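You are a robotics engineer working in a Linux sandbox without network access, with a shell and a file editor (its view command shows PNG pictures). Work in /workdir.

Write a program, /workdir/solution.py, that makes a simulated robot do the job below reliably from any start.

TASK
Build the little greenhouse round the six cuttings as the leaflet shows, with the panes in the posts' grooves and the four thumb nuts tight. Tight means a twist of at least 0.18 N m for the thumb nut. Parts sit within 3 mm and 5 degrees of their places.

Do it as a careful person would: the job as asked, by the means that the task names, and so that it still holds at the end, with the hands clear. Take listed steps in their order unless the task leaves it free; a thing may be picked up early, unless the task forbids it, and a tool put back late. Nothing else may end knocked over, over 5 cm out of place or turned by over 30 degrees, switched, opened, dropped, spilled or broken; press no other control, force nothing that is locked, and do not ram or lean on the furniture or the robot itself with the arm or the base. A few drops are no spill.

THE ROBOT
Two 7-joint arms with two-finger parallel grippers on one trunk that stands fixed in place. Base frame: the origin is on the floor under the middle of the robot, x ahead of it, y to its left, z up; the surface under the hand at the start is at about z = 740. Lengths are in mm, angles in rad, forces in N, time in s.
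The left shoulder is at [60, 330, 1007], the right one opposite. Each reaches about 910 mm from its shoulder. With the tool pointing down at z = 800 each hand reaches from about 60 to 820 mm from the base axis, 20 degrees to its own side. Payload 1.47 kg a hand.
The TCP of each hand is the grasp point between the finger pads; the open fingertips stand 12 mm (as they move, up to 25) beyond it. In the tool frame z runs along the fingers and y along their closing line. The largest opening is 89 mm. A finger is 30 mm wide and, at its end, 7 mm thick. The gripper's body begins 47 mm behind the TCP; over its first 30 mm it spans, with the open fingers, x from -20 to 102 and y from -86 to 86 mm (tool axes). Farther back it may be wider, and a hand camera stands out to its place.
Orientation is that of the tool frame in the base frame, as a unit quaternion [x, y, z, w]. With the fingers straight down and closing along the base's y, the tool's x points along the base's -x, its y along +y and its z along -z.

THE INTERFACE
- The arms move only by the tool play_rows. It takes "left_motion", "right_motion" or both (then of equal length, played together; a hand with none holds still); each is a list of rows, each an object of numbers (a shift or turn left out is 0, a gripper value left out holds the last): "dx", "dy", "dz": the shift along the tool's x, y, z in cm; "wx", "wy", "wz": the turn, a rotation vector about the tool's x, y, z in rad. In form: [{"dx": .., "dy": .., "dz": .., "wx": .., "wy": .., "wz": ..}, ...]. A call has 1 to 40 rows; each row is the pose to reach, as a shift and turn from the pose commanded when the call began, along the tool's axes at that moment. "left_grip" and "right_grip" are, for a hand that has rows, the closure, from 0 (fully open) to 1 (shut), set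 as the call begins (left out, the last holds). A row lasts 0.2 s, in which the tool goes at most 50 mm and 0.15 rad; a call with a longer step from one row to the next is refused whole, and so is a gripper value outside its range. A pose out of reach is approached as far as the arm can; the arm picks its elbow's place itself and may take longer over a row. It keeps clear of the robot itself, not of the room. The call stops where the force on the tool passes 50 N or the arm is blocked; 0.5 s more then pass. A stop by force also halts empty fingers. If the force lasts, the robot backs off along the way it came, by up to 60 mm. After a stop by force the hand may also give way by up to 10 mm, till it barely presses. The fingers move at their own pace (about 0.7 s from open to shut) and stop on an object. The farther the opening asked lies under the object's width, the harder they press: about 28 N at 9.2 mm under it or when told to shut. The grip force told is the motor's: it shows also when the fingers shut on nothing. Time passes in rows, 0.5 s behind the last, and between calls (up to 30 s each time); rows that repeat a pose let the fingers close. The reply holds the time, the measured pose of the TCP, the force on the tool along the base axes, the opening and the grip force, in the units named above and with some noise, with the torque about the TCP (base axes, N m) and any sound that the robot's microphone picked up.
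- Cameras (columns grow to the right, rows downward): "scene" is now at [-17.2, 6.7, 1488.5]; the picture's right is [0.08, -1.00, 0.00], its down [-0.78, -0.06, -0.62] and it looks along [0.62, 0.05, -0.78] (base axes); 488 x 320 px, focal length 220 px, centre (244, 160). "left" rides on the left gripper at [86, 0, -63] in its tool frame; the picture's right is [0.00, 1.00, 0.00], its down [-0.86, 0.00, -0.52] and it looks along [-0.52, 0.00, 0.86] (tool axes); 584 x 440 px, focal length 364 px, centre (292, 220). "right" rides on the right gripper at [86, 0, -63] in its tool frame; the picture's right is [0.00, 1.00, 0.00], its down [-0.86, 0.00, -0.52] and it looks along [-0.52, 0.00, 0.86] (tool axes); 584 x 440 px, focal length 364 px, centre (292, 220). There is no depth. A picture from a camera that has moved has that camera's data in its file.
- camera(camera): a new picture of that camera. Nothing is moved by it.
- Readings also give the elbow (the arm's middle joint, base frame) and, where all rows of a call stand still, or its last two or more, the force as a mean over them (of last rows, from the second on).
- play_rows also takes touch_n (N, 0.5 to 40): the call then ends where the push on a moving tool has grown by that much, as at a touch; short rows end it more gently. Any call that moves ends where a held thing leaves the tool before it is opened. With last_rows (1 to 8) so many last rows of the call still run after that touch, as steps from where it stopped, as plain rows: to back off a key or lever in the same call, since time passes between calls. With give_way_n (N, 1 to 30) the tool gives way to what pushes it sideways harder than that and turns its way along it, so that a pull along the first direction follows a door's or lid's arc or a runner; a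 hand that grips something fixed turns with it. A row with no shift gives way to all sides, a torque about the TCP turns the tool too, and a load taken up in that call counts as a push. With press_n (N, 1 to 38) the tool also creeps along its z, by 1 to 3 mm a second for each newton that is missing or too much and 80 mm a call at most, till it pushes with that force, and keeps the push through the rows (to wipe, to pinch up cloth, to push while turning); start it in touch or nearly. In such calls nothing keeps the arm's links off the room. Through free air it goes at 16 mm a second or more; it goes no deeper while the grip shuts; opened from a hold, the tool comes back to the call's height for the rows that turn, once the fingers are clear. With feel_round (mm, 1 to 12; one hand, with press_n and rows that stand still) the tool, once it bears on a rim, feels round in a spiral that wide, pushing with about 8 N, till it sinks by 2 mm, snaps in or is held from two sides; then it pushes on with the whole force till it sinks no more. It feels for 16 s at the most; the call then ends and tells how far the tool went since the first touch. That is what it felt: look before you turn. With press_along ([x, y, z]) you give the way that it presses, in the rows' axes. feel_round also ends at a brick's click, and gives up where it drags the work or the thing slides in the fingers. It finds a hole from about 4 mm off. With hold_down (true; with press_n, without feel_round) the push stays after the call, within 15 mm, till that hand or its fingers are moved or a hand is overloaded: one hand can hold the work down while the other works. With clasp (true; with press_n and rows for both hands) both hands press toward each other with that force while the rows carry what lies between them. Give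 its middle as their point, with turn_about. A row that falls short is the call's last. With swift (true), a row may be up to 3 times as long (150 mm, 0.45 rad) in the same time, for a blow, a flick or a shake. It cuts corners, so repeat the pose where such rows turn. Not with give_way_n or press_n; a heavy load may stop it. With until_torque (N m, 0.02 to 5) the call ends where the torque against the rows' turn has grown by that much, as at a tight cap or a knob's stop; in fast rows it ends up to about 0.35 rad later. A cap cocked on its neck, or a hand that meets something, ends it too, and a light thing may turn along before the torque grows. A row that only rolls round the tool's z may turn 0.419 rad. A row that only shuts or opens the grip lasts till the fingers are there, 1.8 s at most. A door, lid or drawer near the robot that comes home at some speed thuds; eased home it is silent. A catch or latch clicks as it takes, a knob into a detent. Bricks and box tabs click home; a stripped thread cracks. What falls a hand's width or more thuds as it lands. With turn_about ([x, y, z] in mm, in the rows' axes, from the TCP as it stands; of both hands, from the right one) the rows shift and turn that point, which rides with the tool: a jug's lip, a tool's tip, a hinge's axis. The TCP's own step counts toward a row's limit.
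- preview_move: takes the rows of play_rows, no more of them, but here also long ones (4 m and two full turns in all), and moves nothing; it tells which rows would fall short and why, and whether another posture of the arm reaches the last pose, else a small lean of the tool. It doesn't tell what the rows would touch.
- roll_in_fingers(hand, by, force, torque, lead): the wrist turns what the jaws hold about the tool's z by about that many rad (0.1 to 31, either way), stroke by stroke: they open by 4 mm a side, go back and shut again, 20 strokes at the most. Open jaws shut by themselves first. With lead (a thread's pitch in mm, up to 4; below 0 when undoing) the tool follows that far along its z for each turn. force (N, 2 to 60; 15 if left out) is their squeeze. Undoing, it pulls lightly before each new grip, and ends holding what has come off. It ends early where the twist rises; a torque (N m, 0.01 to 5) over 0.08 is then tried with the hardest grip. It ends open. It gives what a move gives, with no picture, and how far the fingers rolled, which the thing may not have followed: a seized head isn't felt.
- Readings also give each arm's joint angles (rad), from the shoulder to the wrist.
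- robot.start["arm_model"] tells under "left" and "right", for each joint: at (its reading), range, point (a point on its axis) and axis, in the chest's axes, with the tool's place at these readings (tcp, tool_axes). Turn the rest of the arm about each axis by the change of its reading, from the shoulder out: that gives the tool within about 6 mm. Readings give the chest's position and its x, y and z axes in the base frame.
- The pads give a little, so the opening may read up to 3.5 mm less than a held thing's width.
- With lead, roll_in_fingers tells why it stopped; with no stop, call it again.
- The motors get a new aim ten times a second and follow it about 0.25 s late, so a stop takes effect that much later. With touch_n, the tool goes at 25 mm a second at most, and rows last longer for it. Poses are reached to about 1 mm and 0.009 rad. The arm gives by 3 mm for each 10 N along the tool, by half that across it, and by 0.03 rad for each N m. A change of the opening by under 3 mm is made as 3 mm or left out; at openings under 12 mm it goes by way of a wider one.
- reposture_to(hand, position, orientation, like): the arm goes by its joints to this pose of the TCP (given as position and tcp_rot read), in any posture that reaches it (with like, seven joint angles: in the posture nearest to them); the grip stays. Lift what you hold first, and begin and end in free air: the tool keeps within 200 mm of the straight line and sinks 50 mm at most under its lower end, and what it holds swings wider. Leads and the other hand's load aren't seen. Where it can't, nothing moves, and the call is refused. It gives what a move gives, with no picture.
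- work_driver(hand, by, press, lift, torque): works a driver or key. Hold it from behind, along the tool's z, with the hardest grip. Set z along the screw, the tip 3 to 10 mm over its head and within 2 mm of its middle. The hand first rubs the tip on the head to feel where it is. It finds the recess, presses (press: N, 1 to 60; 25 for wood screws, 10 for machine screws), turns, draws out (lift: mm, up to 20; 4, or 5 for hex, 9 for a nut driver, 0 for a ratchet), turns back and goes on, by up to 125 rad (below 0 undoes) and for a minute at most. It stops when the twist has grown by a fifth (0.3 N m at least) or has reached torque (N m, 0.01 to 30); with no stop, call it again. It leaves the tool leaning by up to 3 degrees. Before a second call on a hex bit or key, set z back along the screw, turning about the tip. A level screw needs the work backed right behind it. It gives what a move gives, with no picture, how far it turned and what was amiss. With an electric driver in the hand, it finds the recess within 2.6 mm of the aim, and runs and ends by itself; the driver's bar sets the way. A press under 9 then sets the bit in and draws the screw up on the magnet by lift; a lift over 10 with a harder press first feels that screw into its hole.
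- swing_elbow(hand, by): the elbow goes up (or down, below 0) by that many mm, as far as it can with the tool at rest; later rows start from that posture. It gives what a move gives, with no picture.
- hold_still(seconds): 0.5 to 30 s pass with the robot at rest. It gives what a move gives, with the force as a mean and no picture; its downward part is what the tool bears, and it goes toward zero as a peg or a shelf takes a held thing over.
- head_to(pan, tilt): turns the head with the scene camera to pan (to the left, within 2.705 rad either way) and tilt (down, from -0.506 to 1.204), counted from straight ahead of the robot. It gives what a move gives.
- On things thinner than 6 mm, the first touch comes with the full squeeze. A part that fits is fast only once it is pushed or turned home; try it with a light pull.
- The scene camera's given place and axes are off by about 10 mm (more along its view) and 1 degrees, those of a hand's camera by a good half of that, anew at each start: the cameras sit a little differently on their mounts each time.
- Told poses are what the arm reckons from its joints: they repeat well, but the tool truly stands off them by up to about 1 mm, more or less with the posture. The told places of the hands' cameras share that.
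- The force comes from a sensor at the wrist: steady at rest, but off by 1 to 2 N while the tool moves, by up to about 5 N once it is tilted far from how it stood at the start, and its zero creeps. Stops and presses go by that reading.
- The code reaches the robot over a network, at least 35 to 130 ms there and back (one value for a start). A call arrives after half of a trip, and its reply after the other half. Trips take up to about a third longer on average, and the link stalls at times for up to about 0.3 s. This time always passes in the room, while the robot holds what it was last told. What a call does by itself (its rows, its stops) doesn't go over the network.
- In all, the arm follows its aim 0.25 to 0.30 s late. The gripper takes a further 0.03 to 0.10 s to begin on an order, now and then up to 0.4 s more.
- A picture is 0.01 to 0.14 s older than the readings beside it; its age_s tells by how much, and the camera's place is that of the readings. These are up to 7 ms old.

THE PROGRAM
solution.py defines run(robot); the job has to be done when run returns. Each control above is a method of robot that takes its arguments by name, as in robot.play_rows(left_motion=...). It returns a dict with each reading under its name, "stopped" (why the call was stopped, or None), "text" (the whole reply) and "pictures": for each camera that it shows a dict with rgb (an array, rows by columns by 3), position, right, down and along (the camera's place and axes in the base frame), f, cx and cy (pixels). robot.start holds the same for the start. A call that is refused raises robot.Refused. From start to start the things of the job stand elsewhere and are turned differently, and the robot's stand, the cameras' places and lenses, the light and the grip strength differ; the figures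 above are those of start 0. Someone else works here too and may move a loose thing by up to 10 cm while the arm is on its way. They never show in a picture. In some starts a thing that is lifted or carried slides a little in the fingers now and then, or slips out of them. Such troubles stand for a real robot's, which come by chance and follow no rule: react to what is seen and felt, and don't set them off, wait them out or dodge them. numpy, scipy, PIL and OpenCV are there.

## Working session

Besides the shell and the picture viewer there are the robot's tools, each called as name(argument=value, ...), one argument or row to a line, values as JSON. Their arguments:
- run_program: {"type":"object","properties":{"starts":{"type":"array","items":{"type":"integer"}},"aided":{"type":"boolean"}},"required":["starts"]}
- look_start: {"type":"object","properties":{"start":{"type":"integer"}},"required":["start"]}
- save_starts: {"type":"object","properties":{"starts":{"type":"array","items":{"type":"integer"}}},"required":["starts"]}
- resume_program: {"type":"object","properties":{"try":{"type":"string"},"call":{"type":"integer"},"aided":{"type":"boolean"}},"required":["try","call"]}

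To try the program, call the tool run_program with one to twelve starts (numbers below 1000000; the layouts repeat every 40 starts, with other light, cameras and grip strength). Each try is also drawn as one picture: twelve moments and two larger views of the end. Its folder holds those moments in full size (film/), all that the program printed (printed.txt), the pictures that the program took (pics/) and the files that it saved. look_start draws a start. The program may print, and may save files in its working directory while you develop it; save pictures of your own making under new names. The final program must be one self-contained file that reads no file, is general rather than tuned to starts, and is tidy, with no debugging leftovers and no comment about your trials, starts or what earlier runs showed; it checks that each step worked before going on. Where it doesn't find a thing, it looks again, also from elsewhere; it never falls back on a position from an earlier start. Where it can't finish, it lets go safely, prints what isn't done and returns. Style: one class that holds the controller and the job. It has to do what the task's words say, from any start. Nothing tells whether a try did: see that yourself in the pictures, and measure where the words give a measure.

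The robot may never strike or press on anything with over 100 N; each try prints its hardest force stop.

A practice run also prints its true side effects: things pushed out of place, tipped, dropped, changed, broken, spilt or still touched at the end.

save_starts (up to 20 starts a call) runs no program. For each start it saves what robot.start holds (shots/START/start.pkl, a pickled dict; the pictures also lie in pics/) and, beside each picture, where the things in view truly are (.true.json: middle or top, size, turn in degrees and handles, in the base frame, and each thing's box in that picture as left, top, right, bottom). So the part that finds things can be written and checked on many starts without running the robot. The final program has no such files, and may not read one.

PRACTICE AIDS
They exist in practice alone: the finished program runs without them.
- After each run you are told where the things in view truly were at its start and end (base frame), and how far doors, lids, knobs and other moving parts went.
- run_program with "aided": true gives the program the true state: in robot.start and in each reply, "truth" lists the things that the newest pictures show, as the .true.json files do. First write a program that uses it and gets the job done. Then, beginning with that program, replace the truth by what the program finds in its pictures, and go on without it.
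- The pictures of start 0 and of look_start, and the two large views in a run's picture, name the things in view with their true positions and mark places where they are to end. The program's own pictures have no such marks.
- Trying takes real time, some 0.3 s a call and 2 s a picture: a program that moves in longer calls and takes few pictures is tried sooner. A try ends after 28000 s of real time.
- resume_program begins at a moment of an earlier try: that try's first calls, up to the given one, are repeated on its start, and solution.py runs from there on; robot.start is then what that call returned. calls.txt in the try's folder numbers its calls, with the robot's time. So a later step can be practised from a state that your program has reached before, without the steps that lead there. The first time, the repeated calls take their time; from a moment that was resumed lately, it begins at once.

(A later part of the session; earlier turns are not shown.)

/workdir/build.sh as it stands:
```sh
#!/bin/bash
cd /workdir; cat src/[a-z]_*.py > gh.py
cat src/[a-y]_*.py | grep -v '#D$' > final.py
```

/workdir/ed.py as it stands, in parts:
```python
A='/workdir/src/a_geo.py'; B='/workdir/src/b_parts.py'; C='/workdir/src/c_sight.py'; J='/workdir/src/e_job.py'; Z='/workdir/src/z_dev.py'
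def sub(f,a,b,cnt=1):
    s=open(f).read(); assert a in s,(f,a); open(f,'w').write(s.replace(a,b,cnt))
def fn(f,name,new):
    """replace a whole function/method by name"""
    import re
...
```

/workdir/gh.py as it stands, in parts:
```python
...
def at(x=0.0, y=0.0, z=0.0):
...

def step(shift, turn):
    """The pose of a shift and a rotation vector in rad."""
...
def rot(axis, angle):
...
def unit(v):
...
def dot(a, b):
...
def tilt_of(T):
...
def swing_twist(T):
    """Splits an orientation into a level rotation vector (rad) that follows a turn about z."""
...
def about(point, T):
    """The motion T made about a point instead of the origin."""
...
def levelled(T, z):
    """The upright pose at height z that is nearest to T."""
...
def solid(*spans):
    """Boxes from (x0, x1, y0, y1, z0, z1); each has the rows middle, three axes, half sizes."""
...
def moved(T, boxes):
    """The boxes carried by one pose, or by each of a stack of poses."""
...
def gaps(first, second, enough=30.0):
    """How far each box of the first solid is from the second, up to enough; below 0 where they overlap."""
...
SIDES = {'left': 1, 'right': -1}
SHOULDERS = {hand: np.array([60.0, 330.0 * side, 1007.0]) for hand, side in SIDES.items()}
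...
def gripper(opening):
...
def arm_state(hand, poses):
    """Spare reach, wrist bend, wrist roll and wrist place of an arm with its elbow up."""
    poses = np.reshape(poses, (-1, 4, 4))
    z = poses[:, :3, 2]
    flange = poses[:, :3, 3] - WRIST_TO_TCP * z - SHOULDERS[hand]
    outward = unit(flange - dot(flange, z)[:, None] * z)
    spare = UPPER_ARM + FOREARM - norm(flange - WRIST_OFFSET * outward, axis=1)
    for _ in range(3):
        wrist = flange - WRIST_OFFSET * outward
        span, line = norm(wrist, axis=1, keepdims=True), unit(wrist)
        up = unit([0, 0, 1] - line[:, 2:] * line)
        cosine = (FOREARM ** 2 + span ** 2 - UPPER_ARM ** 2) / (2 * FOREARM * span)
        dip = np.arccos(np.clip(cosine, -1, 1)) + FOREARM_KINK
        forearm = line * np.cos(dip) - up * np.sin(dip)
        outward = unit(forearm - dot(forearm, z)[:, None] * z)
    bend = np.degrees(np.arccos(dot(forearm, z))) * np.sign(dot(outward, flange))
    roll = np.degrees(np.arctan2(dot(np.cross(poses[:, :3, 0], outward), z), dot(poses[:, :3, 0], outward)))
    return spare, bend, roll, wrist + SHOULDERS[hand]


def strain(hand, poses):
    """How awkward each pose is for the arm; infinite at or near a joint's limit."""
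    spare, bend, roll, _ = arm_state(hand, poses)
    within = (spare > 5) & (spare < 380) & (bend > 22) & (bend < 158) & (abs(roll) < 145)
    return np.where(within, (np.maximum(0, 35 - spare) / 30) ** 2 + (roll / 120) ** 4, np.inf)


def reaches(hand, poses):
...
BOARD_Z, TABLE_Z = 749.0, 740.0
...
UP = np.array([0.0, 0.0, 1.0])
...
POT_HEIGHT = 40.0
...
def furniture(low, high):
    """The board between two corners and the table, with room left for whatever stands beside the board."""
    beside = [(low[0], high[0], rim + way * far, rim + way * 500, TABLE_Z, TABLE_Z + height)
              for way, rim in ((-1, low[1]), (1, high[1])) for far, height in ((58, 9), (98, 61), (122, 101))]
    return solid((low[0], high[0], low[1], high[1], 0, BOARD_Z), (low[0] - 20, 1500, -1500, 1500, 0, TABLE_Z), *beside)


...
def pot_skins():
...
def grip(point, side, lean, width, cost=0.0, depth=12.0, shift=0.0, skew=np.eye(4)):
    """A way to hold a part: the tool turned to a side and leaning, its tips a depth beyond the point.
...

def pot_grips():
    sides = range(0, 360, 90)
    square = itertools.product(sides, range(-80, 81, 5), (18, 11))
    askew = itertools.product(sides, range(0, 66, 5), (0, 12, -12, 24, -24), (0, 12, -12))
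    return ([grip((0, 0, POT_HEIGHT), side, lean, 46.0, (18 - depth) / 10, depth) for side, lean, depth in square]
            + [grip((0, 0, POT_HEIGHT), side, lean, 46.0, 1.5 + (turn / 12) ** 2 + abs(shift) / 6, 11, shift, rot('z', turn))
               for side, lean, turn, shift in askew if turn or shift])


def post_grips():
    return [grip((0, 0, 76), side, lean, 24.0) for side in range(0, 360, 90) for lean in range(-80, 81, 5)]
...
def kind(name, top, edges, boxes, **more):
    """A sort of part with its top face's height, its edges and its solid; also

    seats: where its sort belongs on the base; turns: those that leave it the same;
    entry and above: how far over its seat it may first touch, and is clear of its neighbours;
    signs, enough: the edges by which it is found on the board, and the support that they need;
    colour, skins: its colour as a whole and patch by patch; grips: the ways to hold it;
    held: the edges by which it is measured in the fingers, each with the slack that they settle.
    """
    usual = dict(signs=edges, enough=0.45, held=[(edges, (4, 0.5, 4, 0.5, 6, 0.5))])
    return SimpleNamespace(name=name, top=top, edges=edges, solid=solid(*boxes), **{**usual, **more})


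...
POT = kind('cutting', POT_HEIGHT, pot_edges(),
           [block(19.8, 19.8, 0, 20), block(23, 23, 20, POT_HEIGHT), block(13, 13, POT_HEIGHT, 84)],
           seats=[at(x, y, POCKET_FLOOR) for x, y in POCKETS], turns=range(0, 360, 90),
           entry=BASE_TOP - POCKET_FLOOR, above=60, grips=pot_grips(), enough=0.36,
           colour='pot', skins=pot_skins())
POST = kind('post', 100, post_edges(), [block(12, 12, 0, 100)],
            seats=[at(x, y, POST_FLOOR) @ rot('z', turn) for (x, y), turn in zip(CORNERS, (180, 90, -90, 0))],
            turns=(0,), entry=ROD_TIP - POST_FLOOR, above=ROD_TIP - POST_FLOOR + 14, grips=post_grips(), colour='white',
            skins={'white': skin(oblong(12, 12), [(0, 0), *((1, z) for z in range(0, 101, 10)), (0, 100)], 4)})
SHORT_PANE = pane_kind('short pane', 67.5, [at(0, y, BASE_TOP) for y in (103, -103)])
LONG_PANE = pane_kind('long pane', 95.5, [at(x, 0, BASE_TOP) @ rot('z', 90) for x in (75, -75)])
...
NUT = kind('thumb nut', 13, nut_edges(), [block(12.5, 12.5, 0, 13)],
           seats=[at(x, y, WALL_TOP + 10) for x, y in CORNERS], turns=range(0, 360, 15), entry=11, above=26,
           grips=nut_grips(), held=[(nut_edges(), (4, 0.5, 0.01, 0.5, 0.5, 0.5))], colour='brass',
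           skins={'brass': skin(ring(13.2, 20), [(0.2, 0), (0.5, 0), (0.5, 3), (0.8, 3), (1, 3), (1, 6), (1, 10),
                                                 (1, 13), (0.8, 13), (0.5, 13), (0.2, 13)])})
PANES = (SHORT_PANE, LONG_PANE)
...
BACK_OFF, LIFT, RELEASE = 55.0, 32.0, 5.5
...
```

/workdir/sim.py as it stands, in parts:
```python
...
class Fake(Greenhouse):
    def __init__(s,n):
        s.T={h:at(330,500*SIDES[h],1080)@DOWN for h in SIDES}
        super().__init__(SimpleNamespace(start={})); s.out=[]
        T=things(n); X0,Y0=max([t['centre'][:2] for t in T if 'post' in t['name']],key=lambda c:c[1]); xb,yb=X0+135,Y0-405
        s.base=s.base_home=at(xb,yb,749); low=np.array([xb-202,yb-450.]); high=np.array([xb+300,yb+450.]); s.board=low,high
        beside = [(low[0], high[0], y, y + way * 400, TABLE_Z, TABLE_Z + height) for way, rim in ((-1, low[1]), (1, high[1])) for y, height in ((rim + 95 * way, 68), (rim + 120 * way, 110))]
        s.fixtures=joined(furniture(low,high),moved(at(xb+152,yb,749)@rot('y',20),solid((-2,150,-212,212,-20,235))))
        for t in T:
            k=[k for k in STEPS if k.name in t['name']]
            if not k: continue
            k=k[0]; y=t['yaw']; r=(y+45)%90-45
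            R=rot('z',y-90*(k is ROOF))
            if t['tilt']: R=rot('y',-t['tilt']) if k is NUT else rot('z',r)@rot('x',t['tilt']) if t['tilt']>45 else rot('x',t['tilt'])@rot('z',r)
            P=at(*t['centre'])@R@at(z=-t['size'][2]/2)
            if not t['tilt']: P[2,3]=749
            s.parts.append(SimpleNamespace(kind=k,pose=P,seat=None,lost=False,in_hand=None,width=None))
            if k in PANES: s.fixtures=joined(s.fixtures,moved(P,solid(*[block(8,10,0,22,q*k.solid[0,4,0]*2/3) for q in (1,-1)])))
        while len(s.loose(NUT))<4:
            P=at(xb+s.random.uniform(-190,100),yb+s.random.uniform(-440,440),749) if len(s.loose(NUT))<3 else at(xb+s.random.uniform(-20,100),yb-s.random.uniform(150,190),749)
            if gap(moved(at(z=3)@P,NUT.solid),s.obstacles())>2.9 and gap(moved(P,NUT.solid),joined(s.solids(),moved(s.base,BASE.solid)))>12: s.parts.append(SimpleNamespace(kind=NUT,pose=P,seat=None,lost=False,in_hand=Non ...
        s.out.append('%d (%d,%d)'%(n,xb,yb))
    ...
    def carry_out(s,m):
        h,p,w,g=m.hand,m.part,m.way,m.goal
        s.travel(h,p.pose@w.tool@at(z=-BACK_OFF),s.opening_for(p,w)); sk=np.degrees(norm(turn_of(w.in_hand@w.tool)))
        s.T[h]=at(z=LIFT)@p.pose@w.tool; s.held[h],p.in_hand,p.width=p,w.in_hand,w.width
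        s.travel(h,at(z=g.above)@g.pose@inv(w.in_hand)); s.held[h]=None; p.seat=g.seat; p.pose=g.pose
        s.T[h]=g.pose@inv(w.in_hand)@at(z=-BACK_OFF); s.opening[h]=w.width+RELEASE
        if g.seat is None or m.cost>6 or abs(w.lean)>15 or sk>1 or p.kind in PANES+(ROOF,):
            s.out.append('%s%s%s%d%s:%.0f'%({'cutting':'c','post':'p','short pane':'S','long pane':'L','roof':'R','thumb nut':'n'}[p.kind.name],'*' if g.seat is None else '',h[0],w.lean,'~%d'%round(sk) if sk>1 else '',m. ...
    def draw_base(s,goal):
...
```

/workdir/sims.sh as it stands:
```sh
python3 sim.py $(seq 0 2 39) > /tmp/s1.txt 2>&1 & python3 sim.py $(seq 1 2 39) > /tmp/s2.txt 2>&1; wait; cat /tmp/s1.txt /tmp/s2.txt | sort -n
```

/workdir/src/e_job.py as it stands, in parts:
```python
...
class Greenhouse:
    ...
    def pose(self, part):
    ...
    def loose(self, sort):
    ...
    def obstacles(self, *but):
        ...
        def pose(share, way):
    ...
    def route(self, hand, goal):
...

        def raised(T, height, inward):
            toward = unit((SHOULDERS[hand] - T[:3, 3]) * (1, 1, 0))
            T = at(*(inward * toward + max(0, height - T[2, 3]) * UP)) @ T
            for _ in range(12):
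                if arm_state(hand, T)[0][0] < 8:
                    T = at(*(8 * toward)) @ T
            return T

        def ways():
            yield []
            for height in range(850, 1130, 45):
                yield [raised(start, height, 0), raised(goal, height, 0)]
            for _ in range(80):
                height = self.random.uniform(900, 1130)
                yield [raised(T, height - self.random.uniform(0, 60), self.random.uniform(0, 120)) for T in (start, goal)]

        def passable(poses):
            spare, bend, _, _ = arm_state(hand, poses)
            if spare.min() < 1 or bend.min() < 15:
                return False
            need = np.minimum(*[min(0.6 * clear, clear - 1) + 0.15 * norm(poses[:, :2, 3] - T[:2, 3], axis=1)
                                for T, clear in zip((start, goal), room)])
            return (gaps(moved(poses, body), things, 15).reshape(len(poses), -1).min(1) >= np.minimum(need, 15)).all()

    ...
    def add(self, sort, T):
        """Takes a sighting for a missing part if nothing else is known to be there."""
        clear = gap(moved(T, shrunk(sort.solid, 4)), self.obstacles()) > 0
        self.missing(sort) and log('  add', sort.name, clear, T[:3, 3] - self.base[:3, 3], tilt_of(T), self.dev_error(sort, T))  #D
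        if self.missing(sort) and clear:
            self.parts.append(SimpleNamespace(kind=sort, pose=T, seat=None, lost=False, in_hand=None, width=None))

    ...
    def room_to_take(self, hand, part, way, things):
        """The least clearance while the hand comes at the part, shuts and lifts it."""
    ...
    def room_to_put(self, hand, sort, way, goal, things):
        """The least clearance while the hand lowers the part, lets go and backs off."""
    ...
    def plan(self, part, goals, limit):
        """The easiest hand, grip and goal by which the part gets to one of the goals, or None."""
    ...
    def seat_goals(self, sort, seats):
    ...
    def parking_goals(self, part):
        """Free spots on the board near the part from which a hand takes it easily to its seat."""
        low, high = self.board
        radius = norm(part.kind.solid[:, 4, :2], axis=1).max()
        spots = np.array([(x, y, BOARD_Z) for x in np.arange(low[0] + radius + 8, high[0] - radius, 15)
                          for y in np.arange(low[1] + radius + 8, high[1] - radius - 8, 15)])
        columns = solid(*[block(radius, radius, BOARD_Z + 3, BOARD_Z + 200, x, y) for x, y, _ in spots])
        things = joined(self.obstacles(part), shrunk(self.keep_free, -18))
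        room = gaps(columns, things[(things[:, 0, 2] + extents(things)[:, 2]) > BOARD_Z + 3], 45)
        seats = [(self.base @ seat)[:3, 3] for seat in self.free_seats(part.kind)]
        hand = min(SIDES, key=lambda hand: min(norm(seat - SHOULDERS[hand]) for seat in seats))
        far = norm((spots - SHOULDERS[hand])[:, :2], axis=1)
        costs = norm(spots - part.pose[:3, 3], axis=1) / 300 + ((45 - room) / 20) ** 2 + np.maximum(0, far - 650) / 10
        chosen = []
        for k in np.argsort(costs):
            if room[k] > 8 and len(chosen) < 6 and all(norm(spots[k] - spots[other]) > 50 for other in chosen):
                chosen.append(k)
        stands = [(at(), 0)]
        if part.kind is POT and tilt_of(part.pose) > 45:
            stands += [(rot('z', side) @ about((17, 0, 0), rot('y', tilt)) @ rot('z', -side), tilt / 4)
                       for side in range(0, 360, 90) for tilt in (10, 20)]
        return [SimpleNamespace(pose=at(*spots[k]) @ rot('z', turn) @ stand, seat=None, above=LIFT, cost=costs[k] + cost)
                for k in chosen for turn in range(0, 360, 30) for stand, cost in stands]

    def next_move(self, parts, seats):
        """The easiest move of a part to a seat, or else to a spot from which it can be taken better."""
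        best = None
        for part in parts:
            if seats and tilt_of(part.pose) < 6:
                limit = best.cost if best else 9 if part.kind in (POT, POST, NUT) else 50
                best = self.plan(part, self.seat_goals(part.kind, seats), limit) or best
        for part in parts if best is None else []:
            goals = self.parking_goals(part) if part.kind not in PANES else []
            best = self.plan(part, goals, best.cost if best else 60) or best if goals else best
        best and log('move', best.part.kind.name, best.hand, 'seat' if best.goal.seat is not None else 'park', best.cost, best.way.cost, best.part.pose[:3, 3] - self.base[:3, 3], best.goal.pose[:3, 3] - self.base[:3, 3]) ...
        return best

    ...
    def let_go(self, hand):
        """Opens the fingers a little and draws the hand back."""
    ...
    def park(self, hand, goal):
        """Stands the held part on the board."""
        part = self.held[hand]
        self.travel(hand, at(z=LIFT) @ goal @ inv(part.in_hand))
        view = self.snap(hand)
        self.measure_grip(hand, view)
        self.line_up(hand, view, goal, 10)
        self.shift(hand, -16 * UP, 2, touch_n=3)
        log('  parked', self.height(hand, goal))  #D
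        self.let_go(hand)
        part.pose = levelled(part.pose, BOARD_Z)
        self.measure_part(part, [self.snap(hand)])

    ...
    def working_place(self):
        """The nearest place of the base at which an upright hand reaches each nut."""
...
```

```bash
cd /workdir; ./build.sh; cat diag.py; cat /tmp/s1.txt /tmp/s2.txt | cut -c1-250 | head; time timeout 100 python3 sim.py 10 | cut -c1-300
```

```text
from sim import *
def hits(b,things):
    g=gaps(b,things,8); k=g.argmin(); m=gaps(things,b[k:k+1],8).argmin(); return 'box%d/%.1f vs %s'%(k,g[k],np.round(things[m,0]-j.base_home[:3,3]))
for n in map(int,sys.argv[1:]):
    j=Fake(n); last={}
    nm=j.next_move
    def wrapnm(p,s): last['p']=p or last.get('p'); last['m']=None; last['m']=nm(p,s); return last['m']
    j.next_move=wrapnm
    try:
        for st in j.stages()[1:-1]: st()
    except Setback as e:
        print(n,e); m=last['m']
        if m is not None:
            h=m.hand; print('   ',m.part.kind.name,h,m.way.lean,m.part.pose[:3,3]-j.base_home[:3,3],'held' if j.held[h] else 'empty',j.T[h][:3,3],arm_state(h,j.T[h])[:3],hits(moved(j.T[h],j.body(h)),j.obstacles())); 
            G=at(z=m.goal.above)@m.goal.pose@inv(m.way.in_hand) if j.held[h] else m.part.pose@m.way.tool@at(z=-BACK_OFF); print('    goal',G[:3,3],arm_state(h,G)[:3],hits(moved(G,j.body(h)),j.obstacles())); continue
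        for p in last['p']:
            R=[(j.room_to_take(h,p,w,j.obstacles()),gap(moved(p.pose@w.tool,gripper(j.opening_for(p,w))),j.obstacles(),8),h,w) for h in SIDES for w in p.kind.grips if reaches(h,p.pose@w.tool)]
            ok=[r for r in R if r[0]>=1]; print('   ',p.pose[:3,3]-j.base_home[:3,3],tilt_of(p.pose),'reach',len(R),'take',len(ok),sorted({r[3].lean for r in ok}),'spots',len(j.parking_goals(p))//12)
            if not ok and R:
                r=max(R,key=lambda r:r[1]); print('      best',r[2],r[3].lean,hits(moved(p.pose@r[3].tool,gripper(j.opening_for(p,r[3]))),j.obstacles()))
0 (615,65) drag15 c*r5:3 c*r0:1 c*r0:1 c*r0:1 c*r0:1 c*r0:1 c*r0:1 c*r0:1 c*r0:1 c*r0:1 c*r0:1 c*r0:1 c*r0:1 c*r0:1 c*r0:1 c*r0:1 c*r0:1 c*r0:1 c*r0:1 c*r0:1 FAIL too many setbacks 60s
2 (715,65) drag115 c*r-5:6 c*r0:5 c*r0:5 c*r0:5 c*r0:5 c*r0:5 c*r0:5 c*r0:5 c*r0:5 c*r0:5 c*r0:5 c*r0:5 c*r0:5 c*r0:5 c*r0:5 c*r0:5 c*r0:5 c*r0:5 c*r0:5 c*r0:5 c*r0:5 FAIL too many setbacks 51s
4 (715,-35) n*r0:4 drag100 c*r5:1 c*r0:1 c*r0:1 c*r0:1 c*r0:1 c*r0:1 c*r0:1 c*r0:1 c*r0:1 c*r0:1 c*r0:1 c*r0:1 c*r0:1 c*r0:1 c*r0:1 c*r0:1 c*r0:1 c*r0:1 c*r0:1 c*r0:1 FAIL loop 35s
6 (665,115) drag80 c*r0:2 c*r0:1 c*r0:1 c*r0:1 c*r0:1 c*r0:1 c*r0:1 c*r0:1 c*r0:1 c*r0:1 c*r0:1 c*r0:1 c*r0:1 c*r0:1 c*r0:1 c*r0:1 c*r0:1 c*r0:1 c*r0:1 c*r0:1 c*r0:1 FAIL too many setbacks 51s
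8 (665,-35) drag50 c*r5:1 c*r0:1 c*r0:1 c*r0:1 c*r0:1 c*r0:1 c*r0:1 c*r0:1 c*r0:1 c*r0:1 c*r0:1 c*r0:1 c*r0:1 c*r0:1 c*r0:1 c*r0:1 c*r0:1 c*r0:1 c*r0:1 c*r0:1 FAIL too many setbacks 33s
10 (615,-35) c*r0:1 c*r0:1 c*r0:1 c*r0:1 c*r0:1 c*r0:1 c*r0:1 c*r0:1 c*r0:1 c*r0:1 c*r0:1 c*r0:1 c*r0:1 c*r0:1 c*r0:1 c*r0:1 c*r0:1 c*r0:1 c*r0:1 c*r0:1 FAIL too many setbacks 37s
12 (715,-35) drag100 c*r10:2 c*r5:1 c*r0:1 c*r0:1 c*r0:1 c*r0:1 c*r0:1 c*r0:1 c*r0:1 c*r0:1 c*r0:1 c*r0:1 c*r0:1 c*r0:1 c*r0:1 c*r0:1 c*r0:1 c*r0:1 c*r0:1 c*r0:1 FAIL too many setbacks 36s
14 (565,-85) c*r5:1 c*r5:1 c*r5:1 c*r5:1 c*r5:1 c*r5:1 c*r5:1 c*r5:1 c*r5:1 c*r5:1 c*r5:1 c*r5:1 c*r5:1 c*r5:1 c*r5:1 c*r5:1 c*r5:1 c*r5:1 c*r5:1 c*r5:1 FAIL too many setbacks 29s
16 (615,15) c*r5:4 c*l0:2 c*l0:2 c*l0:2 c*l0:2 c*l0:2 c*l0:2 c*l0:2 c*l0:2 c*l0:2 c*l0:2 c*l0:2 c*l0:2 c*l0:2 c*l0:2 c*l0:2 c*l0:2 c*l0:2 c*l0:2 c*l0:2 FAIL too many setbacks 54s
18 (715,65) drag115 cr5~12:6 c*r-80:26 c*l0:4 c*l0:3 c*l0:3 c*l0:3 c*l0:3 c*l0:3 c*l0:3 c*l0:3 c*l0:3 c*l0:3 c*l0:3 c*l0:3 c*l0:3 c*l0:3 c*l0:3 c*l0:3 c*l0:3 c*l0:3 c*l0:3 FAIL loop 10s
10 (615,-35) c*r0:1 c*r0:1 c*r0:1 c*r0:1 c*r0:1 c*r0:1 c*r0:1 c*r0:1 c*r0:1 c*r0:1 c*r0:1 c*r0:1 c*r0:1 c*r0:1 c*r0:1 c*r0:1 c*r0:1 c*r0:1 c*r0:1 c*r0:1 FAIL too many setbacks 36s
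real	0m37.231s
user	0m36.955s
sys	0m0.247s
```

```bash
cd /workdir; cat > t1.py <<'EOF'
from sim import *
j=Fake(10)
seats=POT.seats
for k in range(5):
    p=j.loose(POT)[0]; p.seat=seats[k]
p=j.loose(POT)[0]
g=j.seat_goals(POT,[seats[5]])[0]
things=j.obstacles(p)
for w in POT.grips:
    if w.lean==0 and w.cost<1:
        T=g.pose@inv(w.in_hand); loose=gripper(w.width+RELEASE)
        print(w.cost, np.round(T[:3,0]), j.room_to_put('right',POT,w,g,things), gaps(moved(T,loose),things,8).round(1))
EOF
python3 t1.py
```

```text
0.0 [1. 0. 0.] 0 [ 8.   8.   8.   8.   8.   8.   8.   2.2 -3.2  3.8  0.2 -5.8 -0.   6.   8.   8.   4.   8.   8.   8.   8. ]
0.7 [1. 0. 0.] 0 [8.  8.  8.  8.  8.  8.  8.  2.2 3.5 3.8 0.2 1.  7.  8.  8.  8.  8.  8.  8.  8.  8. ]
0.0 [0. 1. 0.] 0 [ 6.2  0.8  7.8  4.2 -1.8 -0.   6.   8.   8.   8.   8.   8.   8.   8.   8.   8.   5.   8.   8.   8.   8. ]
0.7 [0. 1. 0.] 0 [6.2 3.5 7.8 4.2 1.  7.  8.  8.  8.  8.  8.  8.  8.  8.  8.  8.  8.  8.  8.  8.  8. ]
0.0 [-1.  0.  0.] 0 [ 2.2 -3.2  3.8  0.2 -5.8 -0.   6.   8.   8.   8.   8.   8.   8.   8.   8.   8.   4.   8.   8.   8.   8. ]
0.7 [-1.  0.  0.] 0 [2.2 3.5 3.8 0.2 1.  7.  8.  8.  8.  8.  8.  8.  8.  8.  8.  8.  8.  8.  8.  8.  8. ]
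0.0 [-0. -1.  0.] 0 [ 8.   8.   8.   8.   8.   8.   8.   6.2  0.7  7.8  4.2 -1.8 -0.   6.   8.   8.   5.   8.   8.   8.   8. ]
0.7 [-0. -1.  0.] 0 [8.  8.  8.  8.  8.  8.  8.  6.2 3.5 7.8 4.2 1.  7.  8.  8.  8.  8.  8.  8.  8.  8. ]
```

```bash
cd /workdir; cat > e1.py <<'EOF'
from ed import *
sub(B,"range(-80, 81, 5), (18, 11))","range(-80, 81, 5), (18, 9))")
sub(J,"self.parts.append(SimpleNamespace(kind=sort, pose=T, seat=None, lost=False, in_hand=None, width=None))",
 "self.parts.append(SimpleNamespace(kind=sort, pose=T, seat=None, lost=False, parked=0, in_hand=None, width=None))")
sub(J,"limit = best.cost if best else 9 if part.kind in (POT, POST, NUT) else 50","limit = best.cost if best else 9 if part.kind in (POT, POST, NUT) and not part.parked else 50")
sub(J,"goals = self.parking_goals(part) if part.kind not in PANES else []","goals = self.parking_goals(part) if part.kind not in PANES and part.parked < 3 else []")
sub(J,"""        self.let_go(hand)
        part.pose = levelled(part.pose, BOARD_Z)""","""        self.let_go(hand)
        part.pose, part.parked = levelled(part.pose, BOARD_Z), part.parked + 1""")
s=open('sim.py').read().replace("lost=False,","lost=False,parked=0,").replace("p.seat=g.seat; p.pose=g.pose","p.seat=g.seat; p.pose=g.pose if g.seat is not None else levelled(g.pose,BOARD_Z); p.parked+=g.seat is None"); open('sim.py','w').write(s)
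EOF
python3 e1.py; ./build.sh; time timeout 560 bash sims.sh | cut -c1-200
```

```text
0 (615,65) drag15 FAIL the right hand has no clear way 2s
1 (715,15) n*l0:3 drag95 c*r-75:32 n*r15:11 pr20:3 Sr0:1 Sr10:2 Lr0~5:3 Lr25~16:15 Rl5:1 n*l-10:8 10s
2 (715,65) drag115 c*r-15:8 FAIL no hand can take a thumb nut 2s
3 (715,15) drag95 c*r-75:32 n*l0:7 pr20:3 Sr0:1 Sr10:2 Lr0~5:3 Lr25~16:15 Rl0:2 n*r5:4 10s
4 (715,-35) n*r0:4 drag100 c*r-55:11 Sr0:1 Sr5:1 Lr0~5:3 Lr20~16:14 Rl0:1 n*r5:5 12s
5 (715,-35) n*r0:3 drag100 c*r5:1 n*r10:6 Sr0:1 Sr5:1 Lr0~5:3 Lr20~16:14 Rl10:2 n*r5:5 10s
6 (665,115) drag80 FAIL the right hand has no clear way 3s
7 (665,65) drag65 c*r0:2 c*r20~24:11 n*r5:5 Sr0:1 Sr15:2 Lr0:1 Lr25~5:5 Rl0:1 10s
8 (665,-35) drag50 c*r-50:11 n*r5:4 Sr0:1 Sr5:1 Lr0:2 Lr15~5:4 Rl0:1 n*r0:4 10s
9 (715,-35) drag100 c*r-5:2 Sr0:1 Sr5:1 Lr0~5:3 Lr20~16:14 Rl0:1 n*r5:5 8s
10 (615,-35) n*r0:4 pl30:5 Sr0:1 Sr5:1 Lr0:2 Lr15:3 Rl0:2 13s
11 (615,65) drag15 n*r0:3 Sr0:1 Sr15:2 Lr0:1 Lr25:4 Rl0:1 10s
12 (715,-35) drag100 Sr0:1 Sr5:1 Lr0~5:3 Lr20~16:14 Rl5:1 n*r0:5 n*r10:7 8s
13 (665,15) drag45 c*r-55:16 Sr0:1 Sr10:2 Lr0:1 Lr25~5:5 Rl0:1 7s
14 (565,-85) n*r0:3 pr20:3 Sr0:1 Sr0:1 Lr0:1 Lr0:2 Rl0:1 n*l0:5 10s
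15 (665,115) drag80 c*r20~12:9 n*r0:6 Sr0:1 Sr25:3 Lr5:2 Lr30~5:6 Rl0:1 n*r0:3 n*r0:3 10s
16 (615,15) FAIL the right hand has no clear way 2s
17 (665,115) n*l0:3 drag80 c*l30~12:8 c*r30~12:12 n*r0:3 Sr0:1 Sr25:3 Lr5:2 Lr30~5:6 Rl0:1 15s
18 (715,65) drag115 FAIL the right hand has no clear way 2s
19 (615,115) drag30 c*r-55:12 Sr0:1 Sr25:3 Lr0:1 Lr30:5 Rl0:1 n*r0:3 9s
20 (565,-85) c*r-5:2 pr20:3 Sr0:1 Sr0:1 Lr0:1 Lr0:2 Rl0:1 9s
21 (665,15) drag45 Sr0:1 Sr10:2 Lr0:1 Lr25~5:5 Rl0:1 7s
22 (565,115) c*r20~12:6 Sr0:1 Sl15:2 Lr0:1 Lr25:4 Rl0:1 n*l5:3 10s
23 (565,-35) c*r-50:10 n*r0:3 pl20:3 Sr-5:1 Sr0:1 Lr0:2 Lr0:2 Rl0:1 n*r0:3 11s
24 (715,65) drag115 c*r0:6 c*r-5:8 Sr0:1 Sr15:2 Lr-5~5:4 Lr25~16:15 Rl15:3 n*r15:9 n*r5:4 7s
25 (615,-85) drag25 n*r0:4 pr-30:5 Sr0:1 Sr0:1 Lr0:1 Lr0:2 Rl0:1 n*r-10:6 7s
26 (565,115) c*r-10:4 n*r0:3 Sr0:1 Sl15:2 Lr0:1 Lr25:4 Rl0:1 n*r0:3 10s
27 (715,-35) n*r0:3 drag100 c*r-50:11 Sr0:1 Sr5:1 Lr0~5:3 Lr20~16:14 Rl10:2 n*r5:5 11s
28 (565,65) FAIL no hand can take a cutting 3s
29 (665,-35) drag50 FAIL no hand can take a cutting 1s
30 (615,-35) c*r-50:10 n*l0:3 n*r0:3 FAIL no hand can take a thumb nut 5s
31 (565,15) n*r0:3 Sr0:1 Sr5:1 Lr0:1 Lr5:2 Rl0:1 10s
32 (565,-35) n*r0:3 pl20:3 Sr-5:1 Sr0:1 Lr0:2 Lr0:2 Rl0:1 11s
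33 (565,15) c*r-15:4 c*r-5:2 n*r0:3 Sr0:1 Sr5:1 Lr0:1 Lr5:2 Rl0:1 n*r5:5 10s
34 (615,115) n*l0:4 drag30 n*r0:4 Sr0:1 Sr25:3 Lr0:1 Lr30:5 Rl0:1 n*r0:3 16s
35 (665,65) drag65 c*r-15:4 c*r20:9 n*l0:3 Sr0:1 Sr15:2 Lr0:1 Lr25~5:5 Rl0:1 10s
36 (565,65) c*r-75:23 c*r-75:24 Sr0:1 Sr10:1 Lr0:1 Lr15:2 Rl0:1 n*r-10:5 11s
37 (665,65) drag65 c*r-55:11 c*r-75:21 n*r5:5 n*l0:6 Sr0:1 Sr15:2 Lr0:1 Lr25~5:5 Rl0:1 n*l0:4 13s
38 (565,-35) pl20:3 Sr-5:1 Sr0:1 Lr0:2 Lr0:2 Rl0:1 n*r0:3 10s
39 (715,-85) drag125 c*r-50:10 Sr0:1 Sr0:1 Lr0~5:3 Lr0~16:13 Rl0:1 n*r0:4 10s
real	3m10.629s
user	5m43.602s
sys	0m0.631s
```

```bash
cd /workdir; python3 diag.py 0 2 6 16 18 28 29 30 2>&1 | cut -c1-260
```

```text
0 the right hand has no clear way
    cutting right 5 [ 167. -327.    0.] held [ 780.77 -261.74  835.37] (array([17.47]), array([66.45]), array([-18.47])) box0/8.0 vs [  49.    0. -374.]
    goal [569.     5.74 877.37] (array([114.58]), array([55.51]), array([60.77])) box0/8.0 vs [  49.    0. -374.]
2 no hand can take a thumb nut
    [  82.89 -151.34    0.  ] 0.0 reach 153 take 0 [] spots 6
      best right 30 box0/2.3 vs [  49.    0. -374.]
6 the right hand has no clear way
    cutting right 20 [ 167. -307.    0.] held [ 839.02 -191.75  836.78] (array([11.75]), array([50.76]), array([-10.69])) box0/8.0 vs [  49.    0. -374.]
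    goal [ 539.61 -117.99  836.78] (array([241.43]), array([33.71]), array([-83.81])) box0/8.0 vs [  49.    0. -374.]
16 the right hand has no clear way
    cutting right 5 [ 174. -339.    0.] held [ 787.84 -323.51  835.37] (array([12.79]), array([68.4]), array([-24.85])) box0/8.0 vs [  49.    0. -374.]
    goal [646.   -44.26 877.37] (array([70.76]), array([61.95]), array([67.8])) box0/8.0 vs [  49.    0. -374.]
18 the right hand has no clear way
    cutting right -80 [ -78.63 -454.47    8.88] held [ 639.89 -429.77  809.16] (array([130.64]), array([50.1]), array([108.11])) box23/7.8 vs [  49. -749.   22.]
    goal [ 531.9  -134.47  823.34] (array([353.03]), array([86.65]), array([2.85])) box0/8.0 vs [  49.    0. -374.]
28 no hand can take a cutting
    [ -61.08 -453.55    8.88] 83.0 reach 658 take 2 [-80, -75] spots 54
29 no hand can take a cutting
    [ 214. -264.    0.] 0.0 reach 133 take 0 [] spots 6
      best right 40 box16/0.7 vs [ 120. -300.   47.]
30 no hand can take a thumb nut
    [  74.45 -159.57    0.  ] 0.0 reach 929 take 0 [] spots 6
      best right 0 box8/0.4 vs [ 0.  0. 11.]
```

```bash
cd /workdir; cat > t1.py <<'EOF'
from sim import *
for n in (1,18,36,4):
    j=Fake(n)
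    p=[p for p in j.loose(POT) if tilt_of(p.pose)>45][0]
    j.keep_free=moved(j.base,solid((-96,96,-124,124,0,200)))
    m=j.plan(p,j.parking_goals(p),60)
    T=m.goal.pose@inv(m.way.in_hand); P=p.pose@m.way.tool
    print(n,m.way.lean,m.cost,tilt_of(m.goal.pose)); print(np.round(P[:3],2)); print(np.round(T[:3],2), j.board[0])
EOF
python3 t1.py
```

```text
1 -75 21.279495859611252 0.0
[[   0.07    1.      0.01  529.  ]
 [   0.99   -0.07    0.14 -484.02]
 [   0.14   -0.     -0.99  777.04]]
[[ -0.26   0.     0.97 539.6 ]
 [  0.     1.    -0.    55.53]
 [ -0.97   0.    -0.26 792.73]] [ 513. -435.]
18 -75 21.278009545917975 0.0
[[  -0.09    1.     -0.01  640.  ]
 [   0.99    0.09    0.14 -431.02]
 [   0.14   -0.     -0.99  777.04]]
[[ -0.26   0.     0.97 539.6 ]
 [  0.     1.    -0.   120.53]
 [ -0.97   0.    -0.26 792.73]] [ 513. -385.]
36 -75 21.140563090476554 0.0
[[   0.03    1.      0.    404.  ]
 [   0.99   -0.03    0.14 -443.02]
 [   0.14   -0.     -0.99  777.04]]
[[ -0.26   0.     0.97 389.6 ]
 [  0.     1.    -0.     0.53]
 [ -0.97   0.    -0.26 792.73]] [ 363. -385.]
4 -55 14.180731818535913 0.0
[[  -0.07    1.     -0.02  679.11]
 [   0.97    0.07    0.24 -543.62]
 [   0.24   -0.     -0.97  785.28]]
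[[ -0.5    0.5    0.71 543.3 ]
 [  0.29   0.87  -0.41 -93.57]
 [ -0.82   0.    -0.57 797.27]] [ 513. -485.]
```

```bash
cd /workdir; cat > e1.py <<'EOF'
from ed import *
sub(A,"""    bend = np.degrees(np.arccos(dot(forearm, z))) * np.sign(dot(outward, flange))
""","""    inside = -up * np.cos(dip) - line * np.sin(dip)
    bend = np.degrees(np.arccos(dot(forearm, z)))
    bend[dot(inside, z) < -0.25 * np.sin(np.radians(bend))] *= -1
""")
sub(A,'''"""Spare reach, wrist bend, wrist roll and wrist place of an arm with its elbow up."""''','''"""Spare reach, wrist bend (below 0 if flipped) and wrist roll of an arm with its elbow up."""''')
sub(A,"return spare, bend, roll, wrist + SHOULDERS[hand]","return spare, bend, roll")
sub(A,"spare, bend, roll, _ = arm_state(hand, poses)","spare, bend, roll = arm_state(hand, poses)")
sub(J,"spare, bend, _, _ = arm_state(hand, poses)","spare, bend, _ = arm_state(hand, poses)")
sub(J,'''        def raised(T, height, inward):
            toward = unit((SHOULDERS[hand] - T[:3, 3]) * (1, 1, 0))
            T = at(*(inward * toward + max(0, height - T[2, 3]) * UP)) @ T
            for _ in range(12):
                if arm_state(hand, T)[0][0] < 8:
                    T = at(*(8 * toward)) @ T
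            return T

        def ways():
            yield []
            for height in range(850, 1130, 45):
                yield [raised(start, height, 0), raised(goal, height, 0)]
            for _ in range(80):
                height = self.random.uniform(900, 1130)
                yield [raised(T, height - self.random.uniform(0, 60), self.random.uniform(0, 120)) for T in (start, goal)]
''','''        def raised(T, height, lean, inward=0.0, aside=0.0):
            toward = unit((SHOULDERS[hand] - T[:3, 3]) * (1, 1, 0))
            across = np.cross(UP, toward)
            T = at(*(inward * toward + aside * across + max(0, height - T[2, 3]) * UP)) @ T
            for _ in range(12):
                if arm_state(hand, T)[0][0] < 8:
                    T = (about(T[:3, 3], step((0, 0, 0), 0.04 * across)) if lean else at(*(8 * toward))) @ T
            return T

        def ways():
            yield []
            for height, lean in itertools.product([*range(820, 1000, 22), 1040, 1100], (False, True)):
                yield [raised(start, height, lean), raised(goal, height, lean)]
            for lean in (False, True) * 60:
                height = self.random.uniform(850, 1130)
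                yield [raised(T, height - self.random.uniform(0, 60), lean, *self.random.uniform((0, -80), (120, 80)))
                       for T in (start, goal)]
''')
sub(J,"""        radius = norm(part.kind.solid[:, 4, :2], axis=1).max()
""","""        lying = tilt_of(part.pose) > 45
        radius = 50 if lying else norm(part.kind.solid[:, 4, :2], axis=1).max()
""")
sub(J,"""        stands = [(at(), 0)]
        if part.kind is POT and tilt_of(part.pose) > 45:
            stands += [(rot('z', side) @ about((17, 0, 0), rot('y', tilt)) @ rot('z', -side), tilt / 4)
                       for side in range(0, 360, 90) for tilt in (10, 20)]
""","""        stands = [(at(), 0)] + lying * part.kind.stands
""")
sub(J,"part.pose, part.parked = levelled(part.pose, BOARD_Z), part.parked + 1","part.pose, part.parked = levelled(part.pose, BOARD_Z) if tilt_of(goal) < 45 else goal, part.parked + 1")
sub(B,"usual = dict(signs=edges, enough=0.45,","usual = dict(signs=edges, enough=0.45, stands=[],")
sub(B,"""    held: the edges by which it is measured in the fingers, each with the slack that they settle.
""","""    held: the edges by which it is measured in the fingers, each with the slack that they settle;
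    stands: the ways other than upright in which it may be set down, each with a cost.
""")
sub(B,"""           colour='pot', skins=pot_skins())""","""           colour='pot', skins=pot_skins(),
           stands=[(T @ rot('z', side), cost) for side in range(0, 360, 90) for T, cost in (
               (about((17, 0, 0), rot('y', 10)), 2), (about((17, 0, 0), rot('y', 20)), 4), (at(-35, 0, 17.4) @ rot('y', 82.5), 12))])""")
sub(B,"""grips=post_grips(), colour='white',
""","""grips=post_grips(), colour='white',
            stands=[(at(-50, 0, 12) @ rot('y', 90) @ rot('z', side), 12) for side in range(0, 360, 90)],
""")
s=open('sim.py').read().replace("g.pose if g.seat is not None else","g.pose if g.seat is not None or tilt_of(g.pose)>45 else").replace("'*' if g.seat is None else ''","('_' if tilt_of(g.pose)>45 else '*%d'%tilt_of(g.pose)) if g.seat is None else ''"); open('sim.py','w').write(s)
EOF
python3 e1.py; ./build.sh; (python3 sim.py 0 1 4 6 16 18 | cut -c1-200) & python3 sim.py 28 36 37 13 3 | cut -c1-200; wait
cat > t1.py <<'EOF'
from sim import *
j=Fake(29); j.base=j.working_place()
p=max(j.loose(POT),key=lambda p:p.pose[0,3]); print(p.pose[:3,3],swing_twist(p.pose)[1])
res=[]
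for side,lean,turn,shift,depth in itertools.product(range(0,360,90),range(15,66,5),(0,12,-12,24,-24,32,-32),(0,6,-6,12,-12),(18,11,7)):
    w=grip((0,0,40),side,lean,46.,0,depth,shift,rot('z',turn))
    for h in SIDES:
        if reaches(h,p.pose@w.tool):
            r=j.room_to_take(h,p,w,j.obstacles())
            if r>0.5: res.append((round(r,1),h,side,lean,turn,shift,depth))
print(sorted(res)[::-1][:12])
EOF
python3 t1.py
```

```text
[ 879. -299.  749.] -34.00000000000001
[(np.float64(4.7), 'right', 90, 25, -32, -6, 7), (np.float64(3.0), 'right', 90, 25, -32, -12, 7), (np.float64(2.5), 'right', 90, 30, -24, 6, 7), (np.float64(1.0), 'right', 90, 30, -32, 6, 7)]Traceback (most recent call last):
  File "/workdir/sim.py", line 55, in <module>
    if __name__=='__main__': main()
                             ~~~~^^
  File "/workdir/sim.py", line 52, in main
    for st in j.stages()[1:-1]: st()
                                ~~^^
  File "/workdir/gh.py", line 1616, in <lambda>
    return [self.survey, self.bring_near] + [lambda sort=sort: self.install(sort) for sort in STEPS] + [self.finish]
                                                               ~~~~~~~~~~~~^^^^^^
  File "/workdir/gh.py", line 1608, in install
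    self.work_off(lambda: self.loose(sort), lambda: self.next_move(self.loose(sort), self.free_seats(sort)))
    ~~~~~~~~~~~~~^^^^^^^^^^^^^^^^^^^^^^^^^^^^^^^^^^^^^^^^^^^^^^^^^^^^^^^^^^^^^^^^^^^^^^^^^^^^^^^^^^^^^^^^^^^
  File "/workdir/gh.py", line 1523, in work_off
    move = next_move()
  File "/workdir/gh.py", line 1608, in <lambda>
    self.work_off(lambda: self.loose(sort), lambda: self.next_move(self.loose(sort), self.free_seats(sort)))
                                                    ~~~~~~~~~~~~~~^^^^^^^^^^^^^^^^^^^^^^^^^^^^^^^^^^^^^^^^^
  File "/workdir/sim.py", line 34, in next_move
    return super().next_move(a,b)
           ~~~~~~~~~~~~~~~~~^^^^^
  File "/workdir/gh.py", line 1329, in next_move
    goals = self.parking_goals(part) if part.kind not in PANES and part.parked < 3 else []
            ~~~~~~~~~~~~~~~~~~^^^^^^
  File "/workdir/gh.py", line 1317, in parking_goals
    stands = [(at(), 0)] + lying * part.kind.stands
                           ~~~~~~^~~~~~~~~~~~~~~~~~
TypeError: can't multiply sequence by non-int of type 'numpy.bool'
Traceback (most recent call last):
  File "/workdir/sim.py", line 55, in <module>
    if __name__=='__main__': main()
                             ~~~~^^
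  File "/workdir/sim.py", line 52, in main
    for st in j.stages()[1:-1]: st()
                                ~~^^
  File "/workdir/gh.py", line 1616, in <lambda>
    return [self.survey, self.bring_near] + [lambda sort=sort: self.install(sort) for sort in STEPS] + [self.finish]
                                                               ~~~~~~~~~~~~^^^^^^
  File "/workdir/gh.py", line 1608, in install
    self.work_off(lambda: self.loose(sort), lambda: self.next_move(self.loose(sort), self.free_seats(sort)))
    ~~~~~~~~~~~~~^^^^^^^^^^^^^^^^^^^^^^^^^^^^^^^^^^^^^^^^^^^^^^^^^^^^^^^^^^^^^^^^^^^^^^^^^^^^^^^^^^^^^^^^^^^
  File "/workdir/gh.py", line 1523, in work_off
    move = next_move()
  File "/workdir/gh.py", line 1608, in <lambda>
    self.work_off(lambda: self.loose(sort), lambda: self.next_move(self.loose(sort), self.free_seats(sort)))
                                                    ~~~~~~~~~~~~~~^^^^^^^^^^^^^^^^^^^^^^^^^^^^^^^^^^^^^^^^^
  File "/workdir/sim.py", line 34, in next_move
    return super().next_move(a,b)
           ~~~~~~~~~~~~~~~~~^^^^^
  File "/workdir/gh.py", line 1329, in next_move
    goals = self.parking_goals(part) if part.kind not in PANES and part.parked < 3 else []
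            ~~~~~~~~~~~~~~~~~~^^^^^^
  File "/workdir/gh.py", line 1317, in parking_goals
    stands = [(at(), 0)] + lying * part.kind.stands
                           ~~~~~~^~~~~~~~~~~~~~~~~~
TypeError: can't multiply sequence by non-int of type 'numpy.bool'
```

```bash
cd /workdir; cat > e1.py <<'EOF'
from ed import *
sub(J,"stands = [(at(), 0)] + lying * part.kind.stands","stands = [(at(), 0)] + (part.kind.stands if lying else [])")
fn(B,'pot_grips','''
def pot_grips():
    sides, top = range(0, 360, 90), (0, 0, POT_HEIGHT)
    square = itertools.product(sides, range(-80, 81, 5), (18, 9))
    askew = itertools.product(sides, range(0, 66, 5), (0, 12, -12, 22, -22, 30, -30),
                              ((11, 0), (11, 12), (11, -12), (7, 6), (7, -6)))
    return ([grip(top, side, lean, 46.0, (18 - depth) / 10, depth) for side, lean, depth in square]
            + [grip(top, side, lean, 46.0, 12.5 - depth + (turn / 12) ** 2 + abs(shift) / 6, depth, shift, rot('z', turn))
               for side, lean, turn, (depth, shift) in askew if turn or shift])
''')
EOF
python3 e1.py; ./build.sh; (python3 sim.py 0 1 4 6 16 18 | cut -c1-200) & python3 sim.py 28 36 37 13 3 29| cut -c1-200; wait
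```

```text
0 (615,65) drag15 c*10r-50:12 n*0r0:3 Sr0:1 Sr15:2 Lr0:1 Lr25:4 Rl0:1 n*0r0:6 13s
1 (715,15) n*0l0:3 drag95 c*19r-75:33 n*0r15:11 pr20:3 Sr0:1 Sr10:2 Lr0~5:3 Lr25~16:15 Rl5:1 n*0l-10:8 15s
4 (715,-35) n*0r0:4 drag100 c*10r-55:13 Sr0:1 Sr5:1 Lr0~5:3 Lr20~16:14 Rl0:1 n*0r5:5 17s
6 (665,115) drag80 c*0r20~12:9 Sr0:1 Sr25:3 Lr5:2 Lr30~5:6 Rl0:1 n*0r0:3 n*0r20:9 12s
16 (615,15) c_r-75:34 c*0l55~12:18 Sr0:1 Sr10:2 Lr0:1 Lr25:4 Rl0:1 n*0r0:4 13s
18 (715,65) drag115 c*19r-75:29 FAIL no hand can take a cutting 3s
28 (565,65) c_r-75:31 c*0l35~12:11 Sr0:1 Sr10:1 Lr0:1 Lr15:2 Rl0:1 n*0r-10:5 FAIL no hand can take a thumb nut 13s
36 (565,65) c_r-75:30 c*0l35~12:11 c_r-75:30 c*0l35~12:11 Sr0:1 Sr10:1 Lr0:1 Lr15:2 Rl0:1 n*0r-10:5 23s
37 (665,65) drag65 c*0r-55:14 c*19r-75:26 n*0r5:5 n*0l0:6 Sr0:1 Sr15:2 Lr0:1 Lr25~5:5 Rl0:1 n*0l0:4 21s
13 (665,15) drag45 c*0r-55:19 Sr0:1 Sr10:2 Lr0:1 Lr25~5:5 Rl0:1 12s
3 (715,15) drag95 c*19r-75:33 n*0l0:9 pr20:3 Sr0:1 Sr10:2 Lr0~5:3 Lr25~16:15 Rl0:2 n*0r5:4 14s
29 (665,-35) drag50 c*0r35~22:17 Sr0:1 Sr5:1 Lr0:2 Lr15~5:4 Rl0:1 n*0l0:6 11s
```

```bash
cd /workdir; cat > e1.py <<'EOF'
from ed import *
sub(B,"(low[0] - 20, 1500, -1500, 1500, 0, TABLE_Z)","(200, 1500, -1500, 1500, 0, TABLE_Z)")
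EOF
python3 e1.py; ./build.sh; (python3 sim.py 0 1 4  16 18 | cut -c1-200) & python3 sim.py 28 36 37 13 3 | cut -c1-200; wait; python3 diag.py 18 28 2>&1 | cut -c1-200
```

```text
0 (615,65) drag15 c*10r-50:12 n*0r0:3 Sr0:1 Sr15:2 Lr0:1 Lr25:4 Rl0:1 n*0r10:8 14s
1 (715,15) n*0l0:3 drag95 c*19r-75:33 n*0r15:11 pr20:3 Sr0:1 Sr10:2 Lr0~5:3 Lr25~16:15 Rl5:1 n*0l-10:8 14s
4 (715,-35) n*0r0:4 drag100 c*10r-55:13 Sr0:1 Sr5:1 Lr0~5:3 Lr20~16:14 Rl0:1 n*0r5:5 16s
16 (615,15) c_r-75:34 c*0l55~12:18 Sr0:1 Sr10:2 Lr0:1 Lr25:4 Rl0:1 n*0r0:4 13s
18 (715,65) drag115 c*19r-75:29 FAIL no hand can take a cutting 3s
28 (565,65) c_r-75:31 c*0l40~12:12 Sr0:1 Sr10:1 Lr0:1 Lr15:2 Rl0:1 n*0r-10:5 FAIL no hand can take a thumb nut 15s
36 (565,65) c_r-75:30 c*0l40~12:12 c_r-75:30 c*0l40~12:12 Sr0:1 Sr10:1 Lr0:1 Lr15:2 Rl0:1 n*0r-10:5 22s
37 (665,65) drag65 c*10r-55:16 c*19r-75:26 n*0r5:5 n*0l0:6 Sr0:1 Sr15:2 Lr0:1 Lr25~5:5 Rl0:1 n*0l0:4 20s
13 (665,15) drag45 c*10r-55:21 Sr0:1 Sr10:2 Lr0:1 Lr25~5:5 Rl0:1 10s
3 (715,15) drag95 c*19r-75:33 n*0l0:11 pr20:3 Sr0:1 Sr10:2 Lr0~5:3 Lr25~16:15 Rl0:2 n*0r5:4 12s
18 no hand can take a cutting
    [ 177. -381.    0.] 1.7075472925031877e-06 reach 170 take 0 [] spots 6
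      best right 30 box15/-1.2 vs [ 120. -300.   47.]
28 no hand can take a thumb nut
    [-206.43  341.     -0.35] 59.00000000000001 reach 234 take 0 [] spots 6
      best right 30 box7/-4.5 vs [ 285.  -65. -379.]
```

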